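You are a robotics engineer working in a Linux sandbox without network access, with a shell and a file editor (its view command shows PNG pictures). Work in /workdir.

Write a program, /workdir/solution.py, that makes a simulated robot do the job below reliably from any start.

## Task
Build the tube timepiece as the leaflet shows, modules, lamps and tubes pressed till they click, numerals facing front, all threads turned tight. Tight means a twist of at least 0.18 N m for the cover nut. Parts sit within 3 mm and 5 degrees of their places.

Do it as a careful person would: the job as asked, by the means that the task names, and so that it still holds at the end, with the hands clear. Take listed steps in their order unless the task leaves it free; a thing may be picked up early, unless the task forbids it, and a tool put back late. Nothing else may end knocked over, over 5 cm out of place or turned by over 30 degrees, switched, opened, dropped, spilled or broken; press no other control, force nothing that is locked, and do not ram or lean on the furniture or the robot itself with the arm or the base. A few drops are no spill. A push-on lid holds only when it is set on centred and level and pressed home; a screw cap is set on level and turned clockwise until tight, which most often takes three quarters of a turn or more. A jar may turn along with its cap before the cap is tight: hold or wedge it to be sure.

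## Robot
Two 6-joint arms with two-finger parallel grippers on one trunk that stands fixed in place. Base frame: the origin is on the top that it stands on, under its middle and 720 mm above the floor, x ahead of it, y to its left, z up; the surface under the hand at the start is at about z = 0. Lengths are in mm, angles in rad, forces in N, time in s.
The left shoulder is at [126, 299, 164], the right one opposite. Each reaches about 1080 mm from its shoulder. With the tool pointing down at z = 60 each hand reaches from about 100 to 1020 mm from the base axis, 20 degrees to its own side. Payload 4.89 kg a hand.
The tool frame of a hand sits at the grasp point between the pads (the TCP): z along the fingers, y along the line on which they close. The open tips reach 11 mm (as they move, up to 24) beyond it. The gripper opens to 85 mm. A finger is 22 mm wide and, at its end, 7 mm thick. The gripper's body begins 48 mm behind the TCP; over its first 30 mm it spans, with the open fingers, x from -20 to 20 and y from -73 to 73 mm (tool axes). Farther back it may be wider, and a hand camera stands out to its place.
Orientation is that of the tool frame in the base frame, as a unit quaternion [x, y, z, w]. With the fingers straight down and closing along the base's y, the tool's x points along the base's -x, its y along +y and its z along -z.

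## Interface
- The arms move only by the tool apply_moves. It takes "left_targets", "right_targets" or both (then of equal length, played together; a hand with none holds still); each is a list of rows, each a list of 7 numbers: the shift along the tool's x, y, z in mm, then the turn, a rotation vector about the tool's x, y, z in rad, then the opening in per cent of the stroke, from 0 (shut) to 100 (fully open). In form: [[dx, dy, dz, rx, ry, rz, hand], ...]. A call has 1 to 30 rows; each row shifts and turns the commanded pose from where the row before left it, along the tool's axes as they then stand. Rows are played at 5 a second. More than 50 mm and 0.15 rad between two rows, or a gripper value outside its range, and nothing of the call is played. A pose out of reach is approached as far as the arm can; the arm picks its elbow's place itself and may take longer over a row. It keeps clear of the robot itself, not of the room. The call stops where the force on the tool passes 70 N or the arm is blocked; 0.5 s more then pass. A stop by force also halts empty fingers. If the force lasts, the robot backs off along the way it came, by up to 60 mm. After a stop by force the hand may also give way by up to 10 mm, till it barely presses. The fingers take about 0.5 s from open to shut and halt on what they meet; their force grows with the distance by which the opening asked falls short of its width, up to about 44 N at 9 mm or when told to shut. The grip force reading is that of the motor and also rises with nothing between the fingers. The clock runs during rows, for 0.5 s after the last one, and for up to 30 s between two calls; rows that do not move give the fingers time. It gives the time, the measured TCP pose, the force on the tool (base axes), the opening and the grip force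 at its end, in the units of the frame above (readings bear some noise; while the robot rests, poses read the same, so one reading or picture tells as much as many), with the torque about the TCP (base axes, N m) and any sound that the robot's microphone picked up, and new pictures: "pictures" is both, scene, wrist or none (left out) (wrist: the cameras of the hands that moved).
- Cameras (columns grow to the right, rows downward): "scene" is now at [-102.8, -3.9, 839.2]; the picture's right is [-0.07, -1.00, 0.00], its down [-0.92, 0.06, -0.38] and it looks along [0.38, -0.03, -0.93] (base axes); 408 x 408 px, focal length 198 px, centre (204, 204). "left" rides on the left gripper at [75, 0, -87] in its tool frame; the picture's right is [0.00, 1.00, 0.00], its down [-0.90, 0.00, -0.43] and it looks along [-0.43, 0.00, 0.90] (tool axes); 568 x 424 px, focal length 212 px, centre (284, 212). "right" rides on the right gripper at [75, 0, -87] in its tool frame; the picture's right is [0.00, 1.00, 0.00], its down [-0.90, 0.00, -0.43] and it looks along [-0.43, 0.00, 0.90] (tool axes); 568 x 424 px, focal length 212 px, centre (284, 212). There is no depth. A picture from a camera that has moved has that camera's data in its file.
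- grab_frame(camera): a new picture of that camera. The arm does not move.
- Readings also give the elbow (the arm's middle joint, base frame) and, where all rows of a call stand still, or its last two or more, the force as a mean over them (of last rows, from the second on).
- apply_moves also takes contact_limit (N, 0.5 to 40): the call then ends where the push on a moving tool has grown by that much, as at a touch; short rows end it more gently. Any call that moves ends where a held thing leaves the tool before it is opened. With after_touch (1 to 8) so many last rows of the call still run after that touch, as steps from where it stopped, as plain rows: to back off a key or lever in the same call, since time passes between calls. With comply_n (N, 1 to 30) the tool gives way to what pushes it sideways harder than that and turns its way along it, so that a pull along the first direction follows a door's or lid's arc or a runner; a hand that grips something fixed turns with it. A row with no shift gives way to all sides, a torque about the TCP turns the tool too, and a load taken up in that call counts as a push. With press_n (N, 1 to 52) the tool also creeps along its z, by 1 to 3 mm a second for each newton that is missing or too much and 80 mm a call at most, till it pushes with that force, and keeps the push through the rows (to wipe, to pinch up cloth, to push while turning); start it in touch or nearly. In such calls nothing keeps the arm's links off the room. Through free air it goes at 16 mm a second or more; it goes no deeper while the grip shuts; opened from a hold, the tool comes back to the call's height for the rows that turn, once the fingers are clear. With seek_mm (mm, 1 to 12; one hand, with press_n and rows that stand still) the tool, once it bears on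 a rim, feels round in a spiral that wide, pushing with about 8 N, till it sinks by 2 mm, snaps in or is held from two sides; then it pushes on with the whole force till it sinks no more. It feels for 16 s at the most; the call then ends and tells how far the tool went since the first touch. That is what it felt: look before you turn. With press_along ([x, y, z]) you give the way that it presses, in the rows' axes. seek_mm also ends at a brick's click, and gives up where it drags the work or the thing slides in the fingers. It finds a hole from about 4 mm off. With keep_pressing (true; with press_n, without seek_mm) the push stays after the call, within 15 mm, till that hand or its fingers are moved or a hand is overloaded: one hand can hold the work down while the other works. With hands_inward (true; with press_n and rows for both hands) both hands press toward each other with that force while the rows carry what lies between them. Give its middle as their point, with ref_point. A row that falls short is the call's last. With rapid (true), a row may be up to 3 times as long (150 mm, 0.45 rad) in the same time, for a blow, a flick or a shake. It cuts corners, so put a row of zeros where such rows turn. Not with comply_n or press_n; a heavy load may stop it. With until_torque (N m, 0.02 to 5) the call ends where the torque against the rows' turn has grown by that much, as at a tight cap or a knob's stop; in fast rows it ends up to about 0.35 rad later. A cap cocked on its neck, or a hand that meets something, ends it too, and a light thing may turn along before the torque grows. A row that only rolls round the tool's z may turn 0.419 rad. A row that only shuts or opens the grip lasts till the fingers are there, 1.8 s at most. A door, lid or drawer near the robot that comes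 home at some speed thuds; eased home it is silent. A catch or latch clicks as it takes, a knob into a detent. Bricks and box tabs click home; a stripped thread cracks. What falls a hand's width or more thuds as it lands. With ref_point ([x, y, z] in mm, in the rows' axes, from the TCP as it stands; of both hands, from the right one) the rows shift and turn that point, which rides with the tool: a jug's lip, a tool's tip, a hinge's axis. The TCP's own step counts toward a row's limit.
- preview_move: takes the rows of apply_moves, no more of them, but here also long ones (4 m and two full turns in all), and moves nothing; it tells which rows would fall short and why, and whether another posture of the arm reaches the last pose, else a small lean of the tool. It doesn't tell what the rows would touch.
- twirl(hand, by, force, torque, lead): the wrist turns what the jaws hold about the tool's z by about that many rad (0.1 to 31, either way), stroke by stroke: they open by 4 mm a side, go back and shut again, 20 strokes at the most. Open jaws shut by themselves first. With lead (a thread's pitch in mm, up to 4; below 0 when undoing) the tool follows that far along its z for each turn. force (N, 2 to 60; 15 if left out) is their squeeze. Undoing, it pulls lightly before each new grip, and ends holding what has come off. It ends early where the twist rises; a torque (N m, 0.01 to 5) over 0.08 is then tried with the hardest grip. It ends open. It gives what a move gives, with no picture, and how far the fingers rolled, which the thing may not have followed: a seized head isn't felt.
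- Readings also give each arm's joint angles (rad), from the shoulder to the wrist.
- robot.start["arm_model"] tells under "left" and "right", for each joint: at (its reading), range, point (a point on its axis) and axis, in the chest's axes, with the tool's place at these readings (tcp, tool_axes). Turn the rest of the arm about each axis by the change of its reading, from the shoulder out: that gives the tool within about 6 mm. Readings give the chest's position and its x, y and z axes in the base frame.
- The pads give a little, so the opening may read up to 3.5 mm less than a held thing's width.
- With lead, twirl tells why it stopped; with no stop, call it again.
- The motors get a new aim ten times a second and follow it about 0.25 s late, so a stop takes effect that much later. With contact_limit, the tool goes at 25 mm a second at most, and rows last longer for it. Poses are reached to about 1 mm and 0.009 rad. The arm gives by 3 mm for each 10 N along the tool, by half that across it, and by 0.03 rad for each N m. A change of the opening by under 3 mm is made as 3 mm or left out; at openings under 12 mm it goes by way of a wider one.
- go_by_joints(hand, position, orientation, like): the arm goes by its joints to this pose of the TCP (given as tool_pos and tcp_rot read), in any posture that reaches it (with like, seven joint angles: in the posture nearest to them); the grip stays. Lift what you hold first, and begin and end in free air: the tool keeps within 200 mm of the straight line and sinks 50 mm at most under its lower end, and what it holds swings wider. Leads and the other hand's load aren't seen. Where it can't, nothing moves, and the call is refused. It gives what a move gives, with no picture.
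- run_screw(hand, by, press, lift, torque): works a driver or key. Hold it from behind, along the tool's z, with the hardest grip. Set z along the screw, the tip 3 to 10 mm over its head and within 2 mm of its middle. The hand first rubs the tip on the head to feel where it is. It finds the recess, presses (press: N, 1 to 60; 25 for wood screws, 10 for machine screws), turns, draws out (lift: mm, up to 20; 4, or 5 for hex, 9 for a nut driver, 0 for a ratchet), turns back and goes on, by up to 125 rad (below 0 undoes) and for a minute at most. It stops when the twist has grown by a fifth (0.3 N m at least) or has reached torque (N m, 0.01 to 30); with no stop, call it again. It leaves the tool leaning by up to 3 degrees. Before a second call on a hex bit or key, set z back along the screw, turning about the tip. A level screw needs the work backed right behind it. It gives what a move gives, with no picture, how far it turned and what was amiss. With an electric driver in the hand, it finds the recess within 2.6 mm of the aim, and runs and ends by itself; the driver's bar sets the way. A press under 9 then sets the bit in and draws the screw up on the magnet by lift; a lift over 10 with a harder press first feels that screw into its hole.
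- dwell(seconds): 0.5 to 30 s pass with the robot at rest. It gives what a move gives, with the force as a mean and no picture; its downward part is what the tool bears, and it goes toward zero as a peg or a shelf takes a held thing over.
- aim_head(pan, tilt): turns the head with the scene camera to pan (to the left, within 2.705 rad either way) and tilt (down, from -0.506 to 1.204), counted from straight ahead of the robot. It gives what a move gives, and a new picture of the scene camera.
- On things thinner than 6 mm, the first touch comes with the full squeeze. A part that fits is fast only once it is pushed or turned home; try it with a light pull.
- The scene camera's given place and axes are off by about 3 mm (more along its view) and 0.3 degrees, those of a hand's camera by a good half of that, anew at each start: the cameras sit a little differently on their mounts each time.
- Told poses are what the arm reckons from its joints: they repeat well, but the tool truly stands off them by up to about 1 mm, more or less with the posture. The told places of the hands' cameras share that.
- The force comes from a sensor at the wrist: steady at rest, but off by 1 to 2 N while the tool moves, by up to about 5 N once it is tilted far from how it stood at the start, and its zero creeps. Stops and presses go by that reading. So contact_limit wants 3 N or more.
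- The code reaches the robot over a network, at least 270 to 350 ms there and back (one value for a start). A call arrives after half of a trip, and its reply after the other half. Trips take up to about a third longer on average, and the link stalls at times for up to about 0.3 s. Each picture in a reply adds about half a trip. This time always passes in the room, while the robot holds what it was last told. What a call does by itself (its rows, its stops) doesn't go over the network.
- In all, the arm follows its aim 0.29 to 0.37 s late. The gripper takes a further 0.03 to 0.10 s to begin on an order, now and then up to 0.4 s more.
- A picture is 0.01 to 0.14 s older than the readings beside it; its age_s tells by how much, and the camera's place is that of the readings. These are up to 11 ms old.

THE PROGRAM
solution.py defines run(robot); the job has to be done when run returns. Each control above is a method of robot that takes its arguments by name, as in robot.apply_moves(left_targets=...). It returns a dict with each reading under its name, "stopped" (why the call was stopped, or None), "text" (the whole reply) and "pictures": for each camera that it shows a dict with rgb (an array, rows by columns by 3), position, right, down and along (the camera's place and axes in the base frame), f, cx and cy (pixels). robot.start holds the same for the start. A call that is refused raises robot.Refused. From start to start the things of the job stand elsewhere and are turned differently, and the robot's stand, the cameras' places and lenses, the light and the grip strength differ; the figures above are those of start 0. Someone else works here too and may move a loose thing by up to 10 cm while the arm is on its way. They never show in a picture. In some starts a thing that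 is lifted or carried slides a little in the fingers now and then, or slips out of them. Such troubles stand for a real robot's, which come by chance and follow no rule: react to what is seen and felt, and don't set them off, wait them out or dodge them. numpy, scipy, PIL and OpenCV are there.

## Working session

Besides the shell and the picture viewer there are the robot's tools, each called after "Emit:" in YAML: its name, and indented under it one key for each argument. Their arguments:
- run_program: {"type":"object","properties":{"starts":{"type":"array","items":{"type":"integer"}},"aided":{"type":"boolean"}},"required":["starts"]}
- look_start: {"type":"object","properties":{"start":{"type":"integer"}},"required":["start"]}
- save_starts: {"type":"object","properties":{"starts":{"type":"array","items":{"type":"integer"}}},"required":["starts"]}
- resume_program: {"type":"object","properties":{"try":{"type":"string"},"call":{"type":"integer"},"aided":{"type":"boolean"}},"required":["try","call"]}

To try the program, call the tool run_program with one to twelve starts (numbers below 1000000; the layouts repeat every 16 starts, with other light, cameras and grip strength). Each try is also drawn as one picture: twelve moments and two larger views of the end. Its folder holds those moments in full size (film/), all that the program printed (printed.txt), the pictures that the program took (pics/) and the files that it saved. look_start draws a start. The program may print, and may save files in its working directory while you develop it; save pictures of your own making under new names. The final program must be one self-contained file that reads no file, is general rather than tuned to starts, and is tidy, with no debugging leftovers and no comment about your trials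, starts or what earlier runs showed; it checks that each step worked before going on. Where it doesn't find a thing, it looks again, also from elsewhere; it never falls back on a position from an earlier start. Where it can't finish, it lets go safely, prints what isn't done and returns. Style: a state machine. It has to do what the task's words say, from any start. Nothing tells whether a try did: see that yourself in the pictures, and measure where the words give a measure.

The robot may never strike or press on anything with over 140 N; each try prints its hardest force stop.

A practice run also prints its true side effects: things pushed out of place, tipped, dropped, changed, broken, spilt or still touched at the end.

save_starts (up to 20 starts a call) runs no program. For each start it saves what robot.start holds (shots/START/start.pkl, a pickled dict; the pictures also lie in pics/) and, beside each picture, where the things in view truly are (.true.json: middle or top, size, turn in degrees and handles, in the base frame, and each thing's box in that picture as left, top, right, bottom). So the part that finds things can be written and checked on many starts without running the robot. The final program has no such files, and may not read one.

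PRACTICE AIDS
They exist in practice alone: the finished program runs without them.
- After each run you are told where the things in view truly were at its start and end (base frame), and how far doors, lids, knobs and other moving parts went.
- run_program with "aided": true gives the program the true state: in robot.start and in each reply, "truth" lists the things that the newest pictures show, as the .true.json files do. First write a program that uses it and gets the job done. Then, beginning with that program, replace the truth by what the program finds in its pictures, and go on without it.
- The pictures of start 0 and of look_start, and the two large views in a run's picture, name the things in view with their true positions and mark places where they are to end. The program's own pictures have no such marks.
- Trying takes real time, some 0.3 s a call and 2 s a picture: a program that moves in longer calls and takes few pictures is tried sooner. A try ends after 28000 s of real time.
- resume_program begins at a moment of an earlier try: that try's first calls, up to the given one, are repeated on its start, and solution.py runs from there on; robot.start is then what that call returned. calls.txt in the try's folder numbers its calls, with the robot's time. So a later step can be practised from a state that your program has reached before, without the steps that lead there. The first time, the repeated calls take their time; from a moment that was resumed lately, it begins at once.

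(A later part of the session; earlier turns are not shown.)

```bash
cd /workdir; sed -n 520,660p src/k_build.py; cat src/j_cell.py
```

```text
                    if arm.twist > TIGHT:
                        if self.height > 3.5:
                            raise Trouble('the nut jams before it is down')
                        return self.release
                    self.turn_under_push(-4, 2)
            print('      stroke',span,'height %.1f'%self.height,arm.force,arm.twist)  #D
            level = (arm.measured @ chart.held)[2, 3]
            arm.grip(opening)
            back = wrap(yaw_of(start @ inverse(arm.aim)) - 170) + 170
            arm.play([spun(arm.aim, back * share) for share in np.linspace(0, 1, int(back / 22) + 2)[1:]])
            arm.settle(pose((*start[:2, 3], round(level + depth)), start[:3, :3]))
            chart.held = shifted(chart.held, ((arm.measured @ chart.held)[2, 3] - level) * Z)
            if abs(arm.grip(0) - self.grasp.pinch.width) > 2.5:
                raise Trouble('the nut came off its stud')
        raise Trouble('the nut does not get tight')

    def release(self):
        """Opens the fingers and draws them off the part."""
        arm, thing = self.arm, self.thing
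        thing.frame, thing.seated = self.place, self.seat is not None
        self.let_go()
        if thing.seated:
            return self.check
        self.patience, self.failed = self.patience - 20, []
        return self.locate

    def let_go(self):
        arm = self.arm
        self.chart.load, self.engaged = None, False
        arm.grip(self.grasp.pinch.release)
        arm.line(on_grid(backed(arm.aim, HOVER)))
        arm.settle(arm.aim)

    def check(self):
        """Makes sure that the part has stayed on its seat: by its click if it has one, else by pictures."""
        thing = self.thing
        if not (self.arm.clicked if thing.kind in SNAPPING else self.shows_seated()):
            thing.seated = False
            raise Trouble(f'the {thing.kind.name} is not on its seat')
        self.open.remove(self.seat)
        self.patience, self.failed, self.cell.shunned = PATIENCE, [], []
        return self.choose

    def shows_seated(self):
        """Whether a look from the plinth's front or back shows the part just where it belongs."""
        chart, thing, plinth = self.chart, self.thing, self.chart.plinth
        for side in (-90, 90):
            shot = self.cell.look_at((2 * thing.middle + plinth.middle) / 3, NEAR, 32, side=yaw_of(plinth.frame) + side)
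            if shot:
                view = self.cell.view(shot)
                chart.measure(plinth, view, afresh=True)
                solids = solids_of(chart.apart_from(thing))
                _, share = fit([view], thing.kind, thing.frame, (0.7, 0.7, 0.3, 0, 0, 0.3), solids)
                print('      check %.2f'%share,'z %.1f'%(home_in([view], thing.kind, thing.frame, (.2, .2, 3, 0, 0, 0.2), solids)[0]-thing.frame)[2,3])  #D
                if share > (0.55 if thing.kind is COVER else SURE):
                    return True
        return False

    # Ending, well or not

    def recover(self):
        """Gets the hand clear and takes the work up again where it can."""
        arm, chart = self.arm, self.chart
        self.cell.shunned, self.setbacks = [], self.setbacks + 1
        if chart is None or chart.floor:
            return self.prepare
        if chart.load and arm.gap < self.grasp.pinch.width - 4:
            self.forget_load()
        if chart.load and self.engaged:
            return self.back_out
        if not chart.load and arm.opening == 0:
            arm.grip(self.grasp.opening)
        if arm.aim[2, 3] < 130:
            arm.feel(on_grid(shifted(arm.aim, 45 * Z)), 10, 4)
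        arm.settle(on_grid(arm.aim))
        return self.lay_aside if chart.load and self.setbacks > 3 else self.review

    def forget_load(self):
        """Takes the part off the chart, to be looked for round where the hand has lost it."""
        self.hint = (self.arm.measured @ self.chart.held)[:3, 3]
        self.chart.things.remove(self.thing)
        self.chart.load, self.engaged = None, False

    def review(self):
        """Looks at the plinth, or the holder that is being worked on, to learn whether it has been pushed."""
        chart, eyes = self.chart, []
        host = self.host if chart.load and self.host else chart.plinth
        host.touched = True
        while host.touched and len(eyes) < 3 and (shot := self.cell.look_at(host.middle, 220, 20, eyes)):
            eyes.append(shot.picture['position'])
            chart.measure(host, self.cell.view(shot), afresh=True)
        if host.touched:
            raise Trouble(f'the {host.kind.name} does not show')
        if chart.load:
            return self.plan_anew if self.setbacks > 1 and self.seat is not None else self.bring
        return self.choose if self.thing in chart.things else self.search

    def lay_aside(self):
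        """Puts a part that sits badly in the fingers down on the mat, to find and take it anew."""
        self.carry_away()
        self.hint = (self.arm.measured @ self.chart.held)[:3, 3]
        self.put_down()
        self.chart.things.remove(self.thing)
        return self.search

    def back_out(self):
        """Draws a part that would not go home out of its socket. If it sticks, it is left there and taken anew."""
        arm = self.arm
        arm.ease()
        start = arm.aim
        if arm.opening == 0 and not arm.feel(shifted(start, (self.thing.kind.entry + 5 - self.height) * Z), 3.5):
            self.engaged, self.pecks = False, self.pecks + 1
            return self.align
        arm.feel(start)
        self.thing.frame = shifted(self.place, max(self.height, 0) * Z)
        self.let_go()
        return self.plan

    def carry_away(self):
        """Takes a part that is still in hand over a free spot."""
        arm, chart = self.arm, self.chart
        if chart and chart.load and not self.engaged:
            self.cell.go(arm.hand, shifted(arm.aim, self.free_spot() + HOVER * Z - (arm.aim @ chart.held)[:3, 3]))

    def put_down(self):
        if self.chart and self.chart.load:
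            self.arm.feel(shifted(self.arm.aim, -self.arm.aim[2, 3] * Z), 4, 4)
            self.let_go()

    def stand_up(self):
        if self.chart:
            self.cell.park(self.arm.hand)


def run(robot):
    Builder(robot).run()


# ---------------------------------------------------------------- the robot at its bench

NEAR, WIDE = 170.0, 330.0


@dataclass
class Shot:
    """A picture of a hand's camera, with how the robot stood."""
    hand: str
    picture: dict
    tool: np.ndarray
    blockers: list


class Cell:
    """The robot, with what it has learnt of its cameras and of the bench."""

    def __init__(self, robot):
        self.robot, self.chart = robot, None
        self.arms = {hand: Arm(robot, hand) for hand in HANDS}
        self.lenses = {hand: self.told_lens(hand) for hand in HANDS}
        self.arm, self.parked, self.shunned = self.arms[HANDS[0]], set(), []

    @property
    def joints(self):
        return {hand: arm.joints for hand, arm in self.arms.items()}

    def told_lens(self, hand):
        """A hand camera's pose in the tool's frame and its zoom, before calibration."""
        return inverse(told_pose(self.robot.start, hand)) @ camera_pose(self.robot.start['pictures'][hand]), 1.0

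    def planner(self, hand, *without):
        other = PARKED if self.parked else self.arms[HANDS[hand == 'right']].joints
        solids = solids_of(self.chart.apart_from(*without), glass=True)
        shunned = [joints for whose, joints in self.shunned if whose == hand and joints is not None]
        return Planner(hand, other, self.chart.bench, solids, self.chart.floor, shunned)

    def way(self, arm, stops, load=None, *without):
        """A free way to the first of the stops, such that the robot itself accepts it and the further stops.

        Postures at which this fails are shunned from then on.
        """
        for _ in range(5):
            planner = self.planner(arm.hand, *without)
            escape = planner.escape(arm.aim, arm.opening, load)
            path = planner.route([arm.aim, *escape][-1], stops[0], arm.opening, load)
            balk = stops[0] if path is None else arm.balks_at(escape + path, stops[1:])
            if balk is None:
                return escape + path
            print('      balk',arm.hand,'no route' if path is None else 'refused',balk[:3,3],joints_for(arm.hand,balk),np.round(planner.room(balk,arm.opening,load)))  #D
            self.shunned.append((arm.hand, joints_for(arm.hand, balk)))
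            if any(distance(balk, stop) + angle_between(balk, stop) < 15 for stop in stops):
                break
        raise Blocked(f'no free way for the {arm.hand} arm')

    def travel(self, arm, *stops):
        """Goes to the first of the stops; with a part in hand, at half the speed."""
        path = self.way(arm, stops, self.chart.load_points)
        if self.chart.load:
            path = [tool for start, goal in zip([arm.aim, *path], path) for tool in straight(start, goal, 23.5, 8.1)]
        arm.follow(path)

    def park(self, hand):
        if hand not in self.parked:
            try:
                self.travel(self.arms[hand], forward(hand, PARKED)[0])
            except Blocked:
                raise Trouble(f'the {hand} arm cannot stand up') from None
            self.parked.add(hand)

    def go(self, hand, tool, *beyond):
        """Takes this hand to a pose through free air, with the other arm parked, if it can go on from there."""
        self.park(HANDS[hand == 'right'])
        self.arm = self.arms[hand]
        self.parked.discard(hand)
        self.travel(self.arm, on_grid(tool), *beyond)
        self.arm.settle(on_grid(tool))

    def overview(self, pan):
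        picture = self.robot.aim_head(pan=pan, tilt=1.15)['pictures']['scene']
        return View(picture, camera_pose(picture), robot_solids(self.joints))

    def shoot(self):
        arm = self.arm
        arm.rest(pictures='wrist')
        if self.chart.load:
            self.chart.load.frame = arm.measured @ self.chart.held
        fingers = [solid.moved(arm.measured) for solid in hand_solids(arm.gap)]
        return Shot(arm.hand, arm.reply['pictures'][arm.hand], arm.measured,
                    robot_solids(self.joints, arm.hand) + fingers)

    def view(self, shot):
        mount, zoom = self.lenses[shot.hand]
        view = View(shot.picture, shot.tool @ mount, shot.blockers, zoom)
        view.balance(self.chart.bench, solids_of(self.chart.things, glass=True))
        return view

    def vantages(self, hands, target, reach, slant, dislike):
        """Free poses from which a hand's camera sees the target, the most fitting first."""
        options = []
        for hand, azimuth, lean, stretch in itertools.product(hands, range(0, 360, 15), (0, 12, -12, 24, -20, 36),
                                                              (1, 1.2, 1.5)):
            aside = np.clip(slant + lean, 12, 27)
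            tool = turn(Z, azimuth) @ DOWN @ turn(Y, aside - slant - lean)
            ray = reach * stretch * carry(turn(Y, -aside), Z)
            tool = shifted(tool, target - carry(tool, CAMERA + ray))
            q = joints_for(hand, tool)
            if q is not None:
                effort = 5 * np.abs(q - self.arms[hand].joints).max() + 15 * (hand in self.parked)
                options.append((abs(lean) + 60 * (stretch - 1) + effort + dislike(carry(tool, CAMERA)), hand, tool))
        planners = {hand: self.planner(hand) for hand in hands}
        for _, hand, tool in sorted(options, key=lambda option: option[0]):
            own, things = planners[hand].room(tool, self.arms[hand].opening, self.chart.load_points)
            if own > 10 and things > 18 and planners[hand].sees(tool, target):
                yield hand, tool

    def look_at(self, target, reach=NEAR, slant=20, earlier=(), side=None, hands=HANDS):
        """A picture of the target, or None. It is taken slant degrees from overhead, from a given side if
        there is one, and else from another direction than the earlier cameras."""
        def dislike(eye):
            ways = [(other - target) / np.linalg.norm(other - target) for other in (eye, *earlier)]
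            if side is not None:
                return abs(wrap(np.degrees(np.arctan2(ways[0][1], ways[0][0])) - side))
            return sum(3 * max(40 - np.degrees(np.arccos(min(ways[0] @ way, 1))), 0) for way in ways[1:])

        hands = [self.arm.hand] if self.chart.load else hands
        for hand, tool in itertools.islice(self.vantages(hands, np.array(target, float), reach, slant, dislike), 3):
            try:
                self.go(hand, tool)
                return self.shoot()
            except Trouble as trouble:
                print(f'{trouble}; trying another place to look from')
        return None

    def calibrate(self, hand):
        """Learns how a hand's camera sits on its mount from several pictures of the plinth."""
        plinth, shots = self.chart.plinth, []
        for place, reach, slant in ((0, 300, 10), (-50, NEAR, 30), (50, NEAR, 30), (0, 210, 35)):
            eyes = [shot.picture['position'] for shot in shots]
            shot = self.look_at(carry(plinth.frame, (place, 0, BOARD)), reach, slant, eyes, hands=[hand])
            if shot:
                shots.append(shot)
                self.chart.measure(plinth, self.view(shot), afresh=True)
        if len(shots) < 3:
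            raise Trouble(f'the {hand} camera gets no view of the plinth')
        mount, zoom = self.lenses[hand]
        plinth.frame = upright(*plinth.frame[:2, 3], 0, yaw_of(plinth.frame))
        for reaches in ((6, 4, 3), (3, 2, 1.25)):
            sights = [(view, visible_edges(view, PLINTH, plinth.frame),
                       lambda p, camera=view.frame: np.diag([1 + p[9] / 100, 1 + p[9] / 100, 1, 1])
                       @ inverse(camera @ nudge(p)) @ plinth.frame @ upright(p[6], p[7], 0, p[8]))
                      for view in map(self.view, shots)]
            p, share, _ = register(sights, (2, 2, 3.5, 0.25, 0.25, 0.25, 3, 3, 1, 0.3), reaches)
            mount, zoom = self.lenses[hand] = mount @ nudge(p), zoom * (1 + p[9] / 100)
            plinth.frame = plinth.frame @ upright(p[6], p[7], 0, p[8])
        print(hand, 'lens', mount[:3, 3]-CAMERA, np.degrees(Rotation.from_matrix((inverse(self.told_lens(hand)[0])@mount)[:3, :3]).as_rotvec()), '%.4f %.2f'%(zoom, share), plinth.frame[:2,3],'%.2f'%yaw_of(plinth.frame))  #D
        if share < 0.4:
            self.lenses[hand] = self.told_lens(hand)
            raise Trouble(f'the pictures of the {hand} camera do not agree')
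        return shots
```

```bash
cd /workdir; cat src/h_grasp.py src/i_chart.py
```

```text
# ---------------------------------------------------------------- choosing how to take a part

LEANS = (0, 6, -6, 12, -12, 20, -20, 28, -28, 36, -36, 42, -42, 48, -48, 55, -55, 62, -62)
BITES = lattice(np.arange(2, 12.1, 0.5), np.arange(-8, 8.1))
HOVER, SWEEP, STROKE = 55.0, 24, 15


@dataclass
class Grasp:
    """A way to take a part and to set it down: held is the part's pose in the tool's frame.

    The hand comes from above or, if slanted, along its fingers.
    """
    hand: str
    pinch: Pinch
    opening: float
    slanted: bool
    held: np.ndarray
    seat: np.ndarray
    cost: float


def spun(frame, degrees):
    """A pose turned about the upright through its origin."""
    return pose(frame[:3, 3], (turn(Z, degrees) @ frame)[:3, :3])


def backed(tool, length, slanted=False):
    """The hand's pose when its open fingers have slid off a part: as near to upward as may be, or straight back."""
    way = -tool[:3, 2] if slanted else Z - tool[2, 1] * tool[:3, 1]
    return shifted(tool, length * way / np.linalg.norm(way))


def holds(thing):
    """The ways in which the fingers can close on a thing as it lies: cost, pinch and its pose in the tool's frame."""
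    ground, (depth, side) = thing.bottom if lean_of(thing.frame) > 5 else 0, BITES.T
    for pinch, flip, lean in itertools.product(thing.kind.pinches, (90, 270), LEANS):
        square = pose(pinch.point) @ turn(Z, pinch.azimuth) @ turn(Y, -pinch.elevation) @ turn(Z, flip) @ DOWN
        x, slope, z = (thing.frame @ square)[2, :3]
        if abs(slope) > (0.1 if thing.kind.period == 0 else 0.5):
            continue
        tilt = wrap(lean + np.degrees(np.arctan2(-x, -z)))
        local = square @ turn(Y, tilt)
        quality = np.minimum(depth, 11 - np.abs(side)) + 0.05 * (depth - np.abs(side))
        for frame, floor in ((local, pinch.floor), (thing.frame @ local, ground + 1.3)):
            dip = 11 * abs(frame[2, 0]) + (pinch.width / 2 + 12) * abs(frame[2, 1])
            quality[frame[2, 3] + depth * frame[2, 2] + side * frame[2, 0] - dip < floor - 0.11] = 0
        best = np.argmax(quality)
        if quality[best] >= 2:
            local = local @ pose((side[best], 0, depth[best] - tip_reach(pinch.width)))
            cost = pinch.cost + abs(lean) + abs(tilt) + 60 * abs(slope) + 10 * max(3.5 - quality[best], 0)
            yield cost, pinch, inverse(local)


def rough_holds(thing):
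    """More ways to close on a thing, that go only by its outline as the fingers come down on it."""
    points, found = carry(thing.frame, thing.kind.points), []
    for yaw, lean, aside in itertools.product(range(0, 360, 15), (0, 15, -15, 32, -32), (0, 4, -4, 8, -8)):
        tool = pose(thing.middle) @ turn(Z, yaw) @ DOWN @ turn(Y, lean) @ pose(aside * X)
        between = carry(inverse(tool), points)
        between = between[np.abs(between[:, 0]) < 9]
        if len(between) > 3 and np.ptp(between[:, 1]) < 58:
            (_, left, top), (_, width, height) = between.min(0), np.ptp(between, axis=0)
            for share in (0.9, 0.7, 0.5, 0.25):
                origin = (0, left + width / 2, top + min(share * height, 20) - tip_reach(width))
                found.append((abs(lean) / 2 + abs(aside) + width + 60 * (1 - share),
                              Pinch(thing.kind.middle, 0, width, 0, firm=False, rough=True),
                              inverse(tool @ pose(origin)) @ thing.frame))
    return found


def shortage(planner, tools, opening, wanted):
    """The cost of lacking room at these poses; infinite where one of them is not free."""
    cost = 0
    for tool, least in zip(tools, wanted):
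        own, things = planner.room(tool, opening)
        if own < -14 or things < least:
            return np.inf
        cost = max(cost, 1.5 * max(14 - own, 0) + 3 * max(-own, 0) + 5 * max(least + 3 - things, 0) * (least > 1))
    return cost


def picking_cost(planner, thing, tool, pinch):
    """The cost of coming down on a part, the opening to do it with, and whether to come slanted.

    On the way to a module's components the fingers have to stay on their side of its board.
    """
    best, spares = (np.inf, 0, False), ((26, 0), (13, 12), (8, 20)) if pinch.rough else ((13, 0), (8, 8))
    for slanted, (spare, cost) in itertools.product((False, True), spares):
        ways = np.array([backed(tool, 1, slanted)[:3, 3] - tool[:3, 3], -tool[:3, 2]])
        if thing.kind in MODULES and pinch.firm and (ways @ thing.frame[:3, 2]).min() < 0.1:
            continue
        cost += 4 * slanted
        if cost < best[0] and (not slanted or thing.bottom < 2 and lean_of(tool @ DOWN) > 15):
            tools = [backed(tool, length, slanted) for length in (0, 5, 14, 30, HOVER)]
            cost += shortage(planner, tools, pinch.width + spare, (0.6, 2, 2.5, 3, 5))
            best = min(best, (cost, pinch.width + spare, slanted))
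    return best


def stroke(planner, tool, opening, limit=300):
    """How far the tool can turn clockwise from here."""
    return next((angle - STROKE for angle in range(STROKE, limit + 1, STROKE)
                 if min(planner.room(spun(tool, -angle), opening)) < 1.5), limit)


def working_turns(planner, kind, tool, opening):
    """The turns by which the hand works a part into its seat."""
    if kind is NUT:
        return -np.arange(stroke(planner, tool, opening), 0, -2 * STROKE)[::-1]
    return SWEEP * np.array([0.5, 1, -0.5, -1] if kind is TUBE else [])


def setting_cost(planner, kind, tool, pinch, plinth):
    """The cost of setting a part down with the tool at this pose: on the plinth if one is given."""
    opening, lean = pinch.release, lean_of(tool @ DOWN)
    tools = [shifted(tool, height * Z) for height in (0, 10, 30, HOVER)]
    if plinth is None:
        return shortage(planner, tools, opening, (0.5, 3, 5, 5)) if lean < 70 and abs(tool[2, 1]) < 0.3 else np.inf
    cost = shortage(planner, tools, opening, (0.5, 1.5, 3, 5)) if lean < (1 if kind is NUT else 50) else np.inf
    turns = working_turns(planner, kind, tool, opening) if cost < np.inf else []
    if kind is NUT:
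        cost += -6000 / turns[-1] if len(turns) > 2 else np.inf
    if kind is TUBE:
        cost = max(cost, shortage(planner, [spun(tool, angle) for angle in turns], opening, (0, 0, 0, 0)))
    return cost + np.linalg.norm((carry(tool, CAMERA) - plinth[:3, 3])[:2]) / 20


def best_seat(planner, kind, pinch, held, seats, plinth, limit=np.inf, known=None):
    """The cheapest of the seats, each a cost and a pose, for a part that is held so. None if all exceed the limit."""
    best, known, grip = None, {} if known is None else known, inverse(held)
    for cost, seat in seats:
        if cost < limit:
            key = (planner.hand, pinch.width, *(np.round((seat @ grip)[:3].ravel(), 2) + 0))
            if key not in known:
                known[key] = setting_cost(planner, kind, seat @ grip, pinch, plinth)
            if cost + known[key] < limit:
                limit, best = cost + known[key], seat
    return limit, best


def best_grasp(planners, thing, seats, plinth, active, failed=(), ways=holds):
    """The cheapest way to bring a thing to one of the seats, or None. Poses like those that failed cost more."""
    best, known = None, {}
    for cost, pinch, held in sorted(ways(thing), key=lambda hold: hold[0]):
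        for hand, planner in planners.items():
            limit, tool = best.cost if best else np.inf, thing.frame @ inverse(held)
            if cost + 12 * (plinth is not None) < limit and (pinch.firm or plinth is None):
                pick_cost, *approach = picking_cost(planner, thing, tool, pinch)
                spent = cost + pick_cost + 6 * (hand != active) + sum(20 * (angle_between(tool, other) < 20)
                                                                      for other in failed)
                if spent < limit:
                    set_cost, seat = best_seat(planner, thing.kind, pinch, held, seats, plinth, limit - spent, known)
                    best = best if seat is None else Grasp(hand, pinch, *approach, held, seat, spent + set_cost)
    return best


def leading_on(planners, kind, places, seats, plinth):
    """Those of the places from which one hold brings a part to a seat, with a share of its cost added to theirs."""
    known, firm = {}, [hold for hold in holds(Thing(kind, places[0][1])) if hold[1].firm]
    ways = sorted(((cost + best_seat(planner, kind, pinch, held, seats, plinth, known=known)[0], planner, pinch, held)
                   for cost, pinch, held in firm for planner in planners.values()), key=lambda way: way[0])
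    for cost, place in places:
        onward = (spent + picking_cost(planner, Thing(kind, place), place @ inverse(held), pinch)[0]
                  for spent, planner, pinch, held in ways if spent < np.inf)
        onward = next((spent for spent in onward if spent < np.inf), None) if lean_of(place) < 5 else None
        if onward is not None:
            yield cost + onward / 2, place


def turned(seat, step):
    """A seat at each of the turns at which a part may sit in it."""
    return [spun(seat, angle) for angle in range(0, 360, step)]


class Chart:
    """What is known of the bench and of the things on it."""

    def __init__(self, bench):
        self.bench, self.things, self.floor = bench, [], TALLEST
        self.load = self.held = None

    def all_of(self, kind):
        return [thing for thing in self.things if thing.kind is kind]

    def loose(self, *kinds):
        return [thing for thing in self.apart_from() if thing.kind in kinds and not thing.seated]

    def apart_from(self, *things):
        return [thing for thing in self.things if thing not in things and thing is not self.load]

    @property
    def plinth(self):
        return self.all_of(PLINTH)[0]

    @property
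    def load_points(self):
        """Points that fill the part in hand, in the tool's frame; None if the hand is empty."""
        return carry(self.held, self.load.kind.points) if self.load else None

    def searches(self, views, *without):
        return [Search(view, self.bench, self.apart_from(*without)) for view in views]

    def judge(self, views, thing, free=False):
        return judge(self.searches(views, thing), thing.kind, thing.frame, solids_of(self.apart_from(thing)), free)

    def measure(self, host, view, afresh=False):
        """Brings the plinth or the holder, with all that sits on it, to where a view shows it, if it shows well.

        Afresh it is looked for all over the view.
        """
        solids = solids_of([thing for thing in self.things if thing is not host], glass=True)
        frame = upright(*host.frame[:2, 3], 0, yaw_of(host.frame))
        frame, share = (find_again(view, self.bench, host.kind, frame, solids) if afresh
                        else home_in([view], host.kind, frame, LEVEL, solids))
        print('      host %.2f'%share,(frame-host.frame)[:3,3],'%.1f'%wrap(yaw_of(frame)-yaw_of(host.frame)),'afresh'*afresh)  #D
        if share > SURE:
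            change, host.touched = frame @ inverse(host.frame), False
            for thing in self.things:
                if thing is host or thing.seated and host.kind is PLINTH:
                    thing.frame = change @ thing.frame

    def free_slots(self, kind, *without):
        """The places in the holder in which no part of this kind is known to stand."""
        slots = [holder.frame @ pose(slot) for holder in self.all_of(TUBE_HOLDER) for slot in SLOTS[kind]]
        parts = [thing for thing in self.apart_from(*without) if thing.kind is kind]
        return [slot for slot in slots if all(distance(slot, part.frame) > 20 for part in parts)]

    def best_of(self, views, kind, frames, free=False):
        """The thing that comes of the rough pose that fits best, each also tried further along its length."""
        def merit(thing):
            return thing.merit * (lean_of(thing.frame) < 45)

        searches, solids = self.searches(views), solids_of(self.apart_from())
        best = max((judge(searches, kind, frame, solids, free) for frame in frames), key=merit)
        others = [judge(searches, kind, best.frame @ pose(x * X), solids, free) for x in (-26, -13, -5, 5, 13, 26)]
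        return max(best, *others, key=merit)

    def find_cover(self, views):
        """The cover: level on its rest or on the bench, or else aslant on whatever it has fallen on."""
        searches = self.searches(views)
        slabs = [find_slab(searches, COVER, self.bench, level) for level in (REST_TOP, 0)]
        cover = self.best_of(views, COVER, [slab.frame for slab in slabs])
        if cover.merit < 0.62 and max(slab.merit for slab in slabs) > 0.2:
            slabs += [find_slab(searches, COVER, self.bench, level) for level in (24, 40)]
            frames = [slab.frame @ turn(Y, pitch) @ turn(X, roll) for slab in slabs
                      for pitch, roll in ((0, 0), (9, 0), (-9, 0), (0, 25), (0, -25))]
            cover = max(cover, self.best_of(views, COVER, frames, free=True), key=lambda thing: thing.merit)
        return [cover] if cover.merit > SURE else []

    def find_tube_holder(self, views):
        """The holder and its tubes. Each place counts as filled until a closer look shows otherwise."""
        rough = find_slab(self.searches(views), TUBE_HOLDER, self.bench).frame
        full = self.best_of(views, FULL_HOLDER, [rough, spun(rough, 180)])
        tubes = [Thing(TUBE, full.frame @ pose(slot)) for slot in SLOTS[TUBE]]
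        return [replace(full, kind=TUBE_HOLDER), *tubes] if full.merit > SURE else []

    def find_module_holder(self, views):
        """The holder, from the modules that stand in it, or else from its own colour."""
        holders = [self.judge(views, Thing(MODULE_HOLDER, thing.frame @ inverse(pose(SLOTS[thing.kind][0]))))
                   for thing in self.loose(*MODULES) if abs(thing.frame[2, 3] - SUNK) < 1 and lean_of(thing.frame) < 5]
        if holders:
            return [max(holders, key=lambda holder: holder.merit)]
        holder = self.best_of(views, MODULE_HOLDER, [find_slab(self.searches(views), MODULE_HOLDER, self.bench).frame])
        return [holder] if holder.merit > 0.55 else []

    def find(self, views, kind, near=None, within_mm=np.inf):
        """Things of a kind that the views show and that are not on the chart.

        Tubes are looked for outside of their holder only near a given place.
        """
        if kind is COVER:
            return self.find_cover(views)
        if kind is TUBE:
            tubes = [self.judge(views, Thing(TUBE, slot)) for slot in self.free_slots(TUBE)]
            tubes = [tube for tube in tubes if tube.merit > SURE]
            if tubes or near is None:
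                return tubes
        return find_parts(views, self.bench, self.apart_from(), kind, near, within_mm)

    def revise(self, views):
        """Forgets the loose parts that the views show to be gone, and notes the missing things that they show."""
        for thing in self.loose(*KIT):
            if max(sight_of(view, thing, solids_of(self.apart_from(thing))) for view in views) > 0.5:
                if self.judge(views, thing).merit < 0.28:
                    print(f'the {thing.kind.name} is no longer where it was')
                    self.things.remove(thing)
        if not self.all_of(TUBE_HOLDER):
            self.things += self.find_tube_holder(views)
        for kind in (COVER, TUBE, *MODULES, NUT, LAMP, SPACER):
            missing = KIT[kind] - len(self.all_of(kind))
            for thing in self.find(views, kind)[:missing] if missing else ():
                self.note(thing)

    def note(self, thing):
        """Puts a part on the chart, and with the cover its rest."""
        self.things.append(thing)
        if thing.kind is COVER and abs(thing.frame[2, 3] - REST_TOP) < 1 and not self.all_of(COVER_REST):
            self.things.append(Thing(COVER_REST, shifted(thing.frame, -REST_TOP * Z)))
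```

```bash
cd /workdir; cat src/g_find.py; cat sm.sh lg2.sh
```

```text
# ---------------------------------------------------------------- finding things in pictures

def find_mat(views):
    """The bench, from where the blue mat lies in pictures of the scene camera, or None."""
    step = 4
    xs, ys = np.arange(60, 620, step), np.arange(-SHOULDER[1] - 20 - MAT_LENGTH, 1300, step)
    points, evidence = lattice(xs, ys, [0]), 0
    for view in views:
        seen = view.look_up(view.clear, points) > 0.99
        blueness = view.look_up(view.tones[..., 1] - view.tones[..., 0], points)
        bare = np.median(blueness[seen & (points[:, 0] < 200) & (np.abs(points[:, 1]) < 500)])
        evidence = evidence + seen * (2 * within(blueness - bare, (0.12, 0.42), 0.06) - 1)
    evidence = np.clip(evidence, -1, 1).reshape(len(xs), len(ys)).astype(np.float32)
    mat = np.ones((MAT_DEPTH // step, MAT_LENGTH // step), np.float32)
    _, best, _, (column, row) = cv2.minMaxLoc(cv2.matchTemplate(evidence, mat, cv2.TM_CCORR))
    return Bench(float(xs[row] + MAT_DEPTH), float(ys[column] + MAT_LENGTH)) if best > 0.1 * mat.size else None


def visible_edges(view, kind, frame, others=()):
    edges = kind.edges(carry(inverse(frame), view.eye))
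    return edges[view.shows(carry(frame, edges[:, :3]), [*kind.at(frame), *others])]


def fit(views, kind, frame, spreads, others=(), reaches=(3.0, 2.0, 1.25), pivot=None):
    """Refines a thing's pose from its edges, and tells what share of them was found in place.

    Spreads are along and about the pivot's axes; the pivot is upright in the thing's middle unless given.
    """
    pivot = pose(carry(frame, kind.middle)) if pivot is None else pivot
    local = inverse(pivot) @ frame
    sights = [(view, visible_edges(view, kind, frame, others),
               lambda params, base=inverse(view.frame) @ pivot: base @ nudge(params) @ local) for view in views]
    if sum(len(edges) for _, edges, _ in sights) < 12:
        return frame, 0.0
    params, share, _ = register([sight for sight in sights if len(sight[1])], spreads, reaches)
    return pivot @ nudge(params) @ local, share


class Search:
    """Looks for things by their colours in one view, leaving aside what the known things explain."""

    def __init__(self, view, bench, known):
        self.view, self.bench, self.known = view, bench, known
        solids, self.explained = solids_of(known), np.zeros(view.clear.shape, np.float32)
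        for colour in {solid.colour for solid in solids} - {'any', 'metal'}:
            near = view.covered([solid for solid in solids if solid.colour == colour], 3)
            self.explained = np.maximum(self.explained, near * (view.paint(colour) > 0.1))
        self.layers = {}

    def layer(self, colour, corner, size):
        """A window of the evidence for a colour: 1 for it, 0 against it, a half where the picture does not tell."""
        if colour not in self.layers:
            layer = np.where(self.view.clear, self.view.paint(colour) * (1 - self.explained / 2), 0.5)
            self.layers[colour] = layer.astype(np.float32)
        move = np.float32([[1, 0, -corner[0]], [0, 1, -corner[1]]])
        return cv2.warpAffine(self.layers[colour], move, tuple(size), flags=cv2.INTER_NEAREST, borderValue=0.5)

    def sketch(self, kind, frame, margin):
        """The thing drawn into a window of the picture: the window's corner and a mask for each colour."""
        relative, side = inverse(self.view.frame) @ frame, np.sign(carry(inverse(frame), self.view.eye)[2])
        pixels = np.clip(self.view.pixels(carry(relative, kind.corners)), -60, np.add(self.view.clear.shape[::-1], 60))
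        corner = pixels.min(0).astype(int) - margin
        labels = np.zeros((pixels.max(0).astype(int) + margin + 1 - corner)[::-1], np.uint8)
        colours = list(dict.fromkeys(solid.colour for solid in kind.solids))
        for solid in sorted(kind.solids, key=lambda solid: side * solid.frame[2, 3]):
            fill(labels, self.view.pixels(carry(relative, solid.corners())) - corner, 1 + colours.index(solid.colour))
            for x, radius in solid.bores:
                fill(labels, self.view.pixels(carry(relative, DRUM[:16] * (radius, radius, 2) + (x, 0, 2))) - corner, 0)
        return corner, {colour: labels == 1 + index for index, colour in enumerate(colours)}

    def compare(self, kind, frame, reach):
        """Shifts a pose by up to reach mm to where its colours agree best. Returns the agreement and the pose."""
        middle = carry(frame, kind.middle)
        scale = self.view.scale(middle)
        reach, total = int(reach * scale) + 1, 0
        corner, masks = self.sketch(kind, frame, 0)
        for colour in masks.keys() - {'any'}:
            layer = self.layer(colour, corner - reach, np.add(masks[colour].shape[::-1], 2 * reach))
            gain = 2 * layer - 1 if colour == kind.key else layer - max(layer.mean(), 0.3)
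            total = total + cv2.matchTemplate(gain, masks[colour].astype(np.float32), cv2.TM_CCORR)
        _, best, _, shift = cv2.minMaxLoc(total)
        moved = self.view.ground(self.view.project(middle) + shift - reach, middle[2])
        return best / scale ** 2, shifted(frame, moved - middle)

    def overlap(self, kind, frame):
        """How fully the key colour fills its place and keeps to it, from 0 to 1."""
        rim = int(5 * self.view.scale(carry(frame, kind.middle))) + 2
        corner, masks = self.sketch(kind, frame, rim)
        key = masks[kind.key]
        layer = self.layer(kind.key, corner, key.shape[::-1])
        outside = ndimage.distance_transform_edt(~np.any(list(masks.values()), axis=0))
        told = layer != 0.5
        spill = layer[told & (outside > 1.5) & (outside <= rim)].sum()
        return layer[told & key].sum() / (max((told & key).sum(), 0.6 * key.sum()) + spill + 1e-6)

    def spots(self, kind):
        """Pixels in the middle of patches of the key colour that are about as large as they should be."""
        evidence = self.view.paint(kind.key) * (1 - self.explained)
        labels, count = ndimage.label(cv2.dilate(evidence, np.ones((5, 5), np.uint8)) > 0.5)
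        indices = np.arange(1, count + 1)
        for area, (row, column) in zip(ndimage.sum(evidence, labels, indices),
                                       ndimage.center_of_mass(evidence, labels, indices)):
            point = self.view.ground((column, row), 12)
            if self.bench.holds(point) and 10 < area / self.view.scale(point) ** 2 < 6 * kind.radius ** 2:
                yield np.array([column, row])

    def guesses(self, kind, pixel):
        """For each way in which a thing could rest with its key colour at this pixel, the pose that suits best."""
        grounds = [(None, 0.0, kind.tips)] + [(None, SUNK, (0,))] * (kind in (*MODULES, LAMP))
        grounds += [(thing, thing.frame[2, 3] + top, kind.tips) for thing in self.known
                    for top in TOPS.get(thing.kind, ())]
        for thing, height, tips in grounds:
            for tip in tips:
                lying = shifted(kind.lying(tip), height * Z)
                place = self.view.ground(pixel, carry(lying, kind.keynote)[2])
                if thing and np.any(np.abs(carry(inverse(thing.frame), place)[:2]) > thing.kind.corners.max(0)[:2]):
                    continue
                frames = [turn(Z, yaw) @ lying for yaw in range(0, 1 if kind.period == 0 and tip % 180 == 0 else 360, 15)]
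                yield max((self.compare(kind, shifted(frame, place - carry(frame, kind.keynote)), kind.radius / 3)
                           for frame in frames), key=lambda result: result[0])


def find_slab(searches, kind, bench, level=0.0):
    """The likeliest place of a large, flat thing in several views, with its overlap for a merit."""
    step, top = 3, next(solid for solid in kind.solids if solid.colour == kind.key)
    height = top.frame[2, 3] + top.half[2] + level
    xs, ys = np.arange(-60, bench.far + 30, step), np.arange(bench.left - MAT_LENGTH - 150, bench.left + 140, step)
    points, sums, counts = lattice(xs, ys, [height]), 0, 0.1
    for search in searches:
        weight = search.view.look_up(search.view.clear, points) * bench.holds(points, 10)
        sums = sums + weight * (search.view.look_up(search.view.paint(kind.key) * (1 - search.explained), points) - 0.3)
        counts = counts + weight
    evidence, best = (sums / counts).reshape(len(xs), len(ys)).astype(np.float32), []
    span = np.arange(-50, 51) * step
    for yaw in range(0, 180, 3):
        beyond = (np.abs(carry(turn(Z, -yaw), lattice(span, span, [0]))) - top.half)[:, :2].max(1)
        kernel = np.select([beyond < 0, beyond < 12], [1, -1]).reshape(len(span), -1).astype(np.float32)
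        _, value, _, (column, row) = cv2.minMaxLoc(cv2.filter2D(evidence, -1, kernel, borderType=cv2.BORDER_CONSTANT))
        best.append((value, xs[row], ys[column], yaw))
    _, x, y, yaw = max(best)
    frames = [upright(x, y, level, yaw + flip) for flip in range(0, kind.period, 180)]
    frame = max(frames, key=lambda frame: sum(search.compare(kind, frame, 4)[0] for search in searches))
    return Thing(kind, frame, max(search.overlap(kind, frame) for search in searches))


LEVEL, SURE, TALLEST = (3, 3, 0.7, 0, 0, 1), 0.45, 75.0


def home_in(views, kind, frame, spreads, others=(), pivot=None):
    """Fits a pose near to where it is, and from further off if that finds clearly more of the edges."""
    near = fit(views, kind, frame, spreads, others, pivot=pivot)
    rough, _ = fit(views, kind, frame, spreads, others, (8, 6, 4), pivot)
    far = fit(views, kind, rough, spreads, others, pivot=pivot)
    return far if far[1] > near[1] + 0.04 else near


def find_again(view, bench, kind, frame, others=()):
    """A large thing's pose in a wide view, near the given pose or wherever its colours show, and its share of edges."""
    rough = find_slab([Search(view, bench, [])], kind, bench).frame
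    near, far = (home_in([view], kind, start, LEVEL, others) for start in (frame, rough))
    return far if far[1] > max(near[1] + 0.1, 0.45) else near


def find_held(view, kind, frame, pivot, turning):
    """A part's pose in the fingers, and its share of edges. It counts as slid only if it fits clearly better so.

    A turn about its own axis is looked for only on request, as it shows well only against a distant ground.
    """
    def attempt(slide, doubt):
        spreads = (0.8, 0.5, 0.2, 0.1, 0.3, (2 if turning else 0.4) * (kind.period > 0))
        found, share = fit([view], kind, pivot @ slide @ inverse(pivot) @ frame, spreads, pivot=pivot)
        return share - doubt if share > 0.4 or not doubt else 0, found, share

    slides = [pose(x * X) for x in (2.5, -2.5, 5, -5)]
    if kind is COVER:
        slides += [pose(shift) for shift in (9 * X, -9 * X, 26 * X, -26 * X, 2.5 * Z, 4.5 * Z, 6.5 * Z)]
    attempts = [attempt(pose(), 0), *[attempt(slide, 0.12) for slide in (*slides, turn(Y, 6), turn(Y, -6))]]
    if turning and kind in MODULES:
        attempts += [attempt(turn(frame[:3, 2] @ pivot[:3, :3], yaw), 0.06) for yaw in (5, -5, 10, -10, 16, -16)]
    return max(attempts, key=lambda result: result[0])[1:]


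def sight_of(view, thing, solids):
    """How much a view has to say about a thing: little if it is far off, nothing if it is hidden."""
    points = carry(thing.frame, thing.kind.middle + (thing.kind.corners - thing.kind.middle) / 2)
    seen = view.shows(points[points[:, 2] >= np.median(points[:, 2])], solids).mean()
    return min(view.scale(thing.middle), 1.3) ** 2 * max(2 * seen - 1, 0)


def judge(searches, kind, frame, solids, free=False):
    """Refines a rough pose in the views that show it best, and gives it a merit by its colours and edges."""
    weights = np.array([sight_of(search.view, Thing(kind, frame), solids) for search in searches])
    chosen = [index for index in np.argsort(-weights)[:3] if weights[index] > 0.2 * weights.max()]
    if not chosen:
        return Thing(kind, frame)
    standing = kind.period == 0 and abs(frame[2, 2]) > 0.99
    spreads = (3, 3, 4 * free, 8 * free, 8 * free, 0 if standing else 8)
    frame, share = home_in([searches[index].view for index in chosen], kind, frame, spreads, solids)
    overlap = np.average([searches[index].overlap(kind, frame) for index in chosen], weights=weights[chosen])
    return Thing(kind, frame, np.average([overlap, share], weights=(1, 4 if kind.glass else 1)))


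def find_parts(views, bench, known, kind, near=None, within_mm=np.inf):
    """The parts of a kind that the views show besides the known things, the surest first."""
    searches, solids, found, tried = [Search(view, bench, known) for view in views], solids_of(known), [], []
    spots = [(search, pixel, search.view.ground(pixel, kind.keynote[2])) for search in searches
             for pixel in search.spots(kind)]
    for search, pixel, place in sorted(spots, key=lambda spot: -spot[0].view.scale(spot[2])):
        if near is not None and np.linalg.norm((place - near)[:2]) > within_mm:
            continue
        if any(np.linalg.norm(search.view.project(thing.middle) - pixel) < kind.radius * search.view.scale(place)
               for thing in found) or sum(np.linalg.norm(place - other) < 12 for other in tried) > 1:
            continue
        tried.append(place)
        guesses = sorted(search.guesses(kind, pixel), key=lambda guess: -guess[0])
        things = [judge(searches, kind, frame, solids) for value, frame in guesses[:6] if value > 0.4 * guesses[0][0]]
        best = max(things, key=lambda thing: thing.merit + 0.06 * (lean_of(thing.frame) < 1), default=None)
        if DEBUG and things: print('     ',kind.name,place.round(),' '.join('%.2f(z%.0f t%.0f y%.0f)'%(t.merit,t.frame[2,3],lean_of(t.frame),yaw_of(t.frame)) for t in things))  #D
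        if best and best.merit > SURE and all(np.linalg.norm(best.middle - thing.middle) > 10 for thing in found):
            found.append(best)
    return sorted(found, key=lambda thing: -thing.merit)


def read_mark(view, frame, solids):
    """A tube's pose turned so that its white mark is at its front, or None if the view does not show the mark."""
    angles = np.arange(0, 360, 3)
    out = np.column_stack([np.sin(np.radians(angles)), -np.cos(np.radians(angles)), 0 * angles])
    ring = carry(frame, 9.6 * out + 11 * Z)
    rays = view.eye - ring
    facing = (out @ frame[:3, :3].T * rays).sum(1) / np.linalg.norm(rays, axis=1)
    seen = (facing > 0.15) & (facing > 0.4 * facing.max()) & view.shows(ring, solids)
    light = np.mean([view.look_up(view.tones[..., 2], ring + rise * frame[:3, 2]) for rise in (-0.7, 0.7)], axis=0)
    light = ndimage.uniform_filter1d(light, 5, mode='wrap')
    peak = np.where(seen, light - np.maximum(np.roll(light, 8), np.roll(light, -8)), 0)
    if DEBUG: print('      mark %.2f at %d'%(peak.max(),yaw_of(frame)+angles[peak.argmax()]))  #D
    return frame @ turn(Z, angles[peak.argmax()]) if peak.max() > 0.22 else None
DEBUG=True  #D
#!/bin/sh
# usage: sm.sh RUN -> troubles of each start
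for d in /workdir/runs/$1_start*; do
echo "== $(basename $d) checks $(grep -c '^\[check' $d/log.txt) $(grep '^\[' $d/log.txt | tail -1 | cut -c1-40) real $(stat -c %y $d/log.txt | cut -c12-16)"
grep -v "^ \|^\[\|lens\|^right_\|^left_\|^chest\|^head" $d/log.txt | cut -c1-${2:-130} | uniq -c | head -${3:-14}
done
#!/bin/sh
# usage: lg2.sh RUNDIR FROM COUNT [width]
sed -n "$2,\$p" /workdir/runs/$1/log.txt | grep -v "^   shot\|  host \|^\[review\|^\[recover\|^\[search\|  weight\|  lag\|  off \|^\[take" | head -$3 | sed 's/ t [0-9.]* call \([0-9]*\) cpu [0-9.]*/ \1/; s/^ *//' | cut -c1-${4:-130}
```

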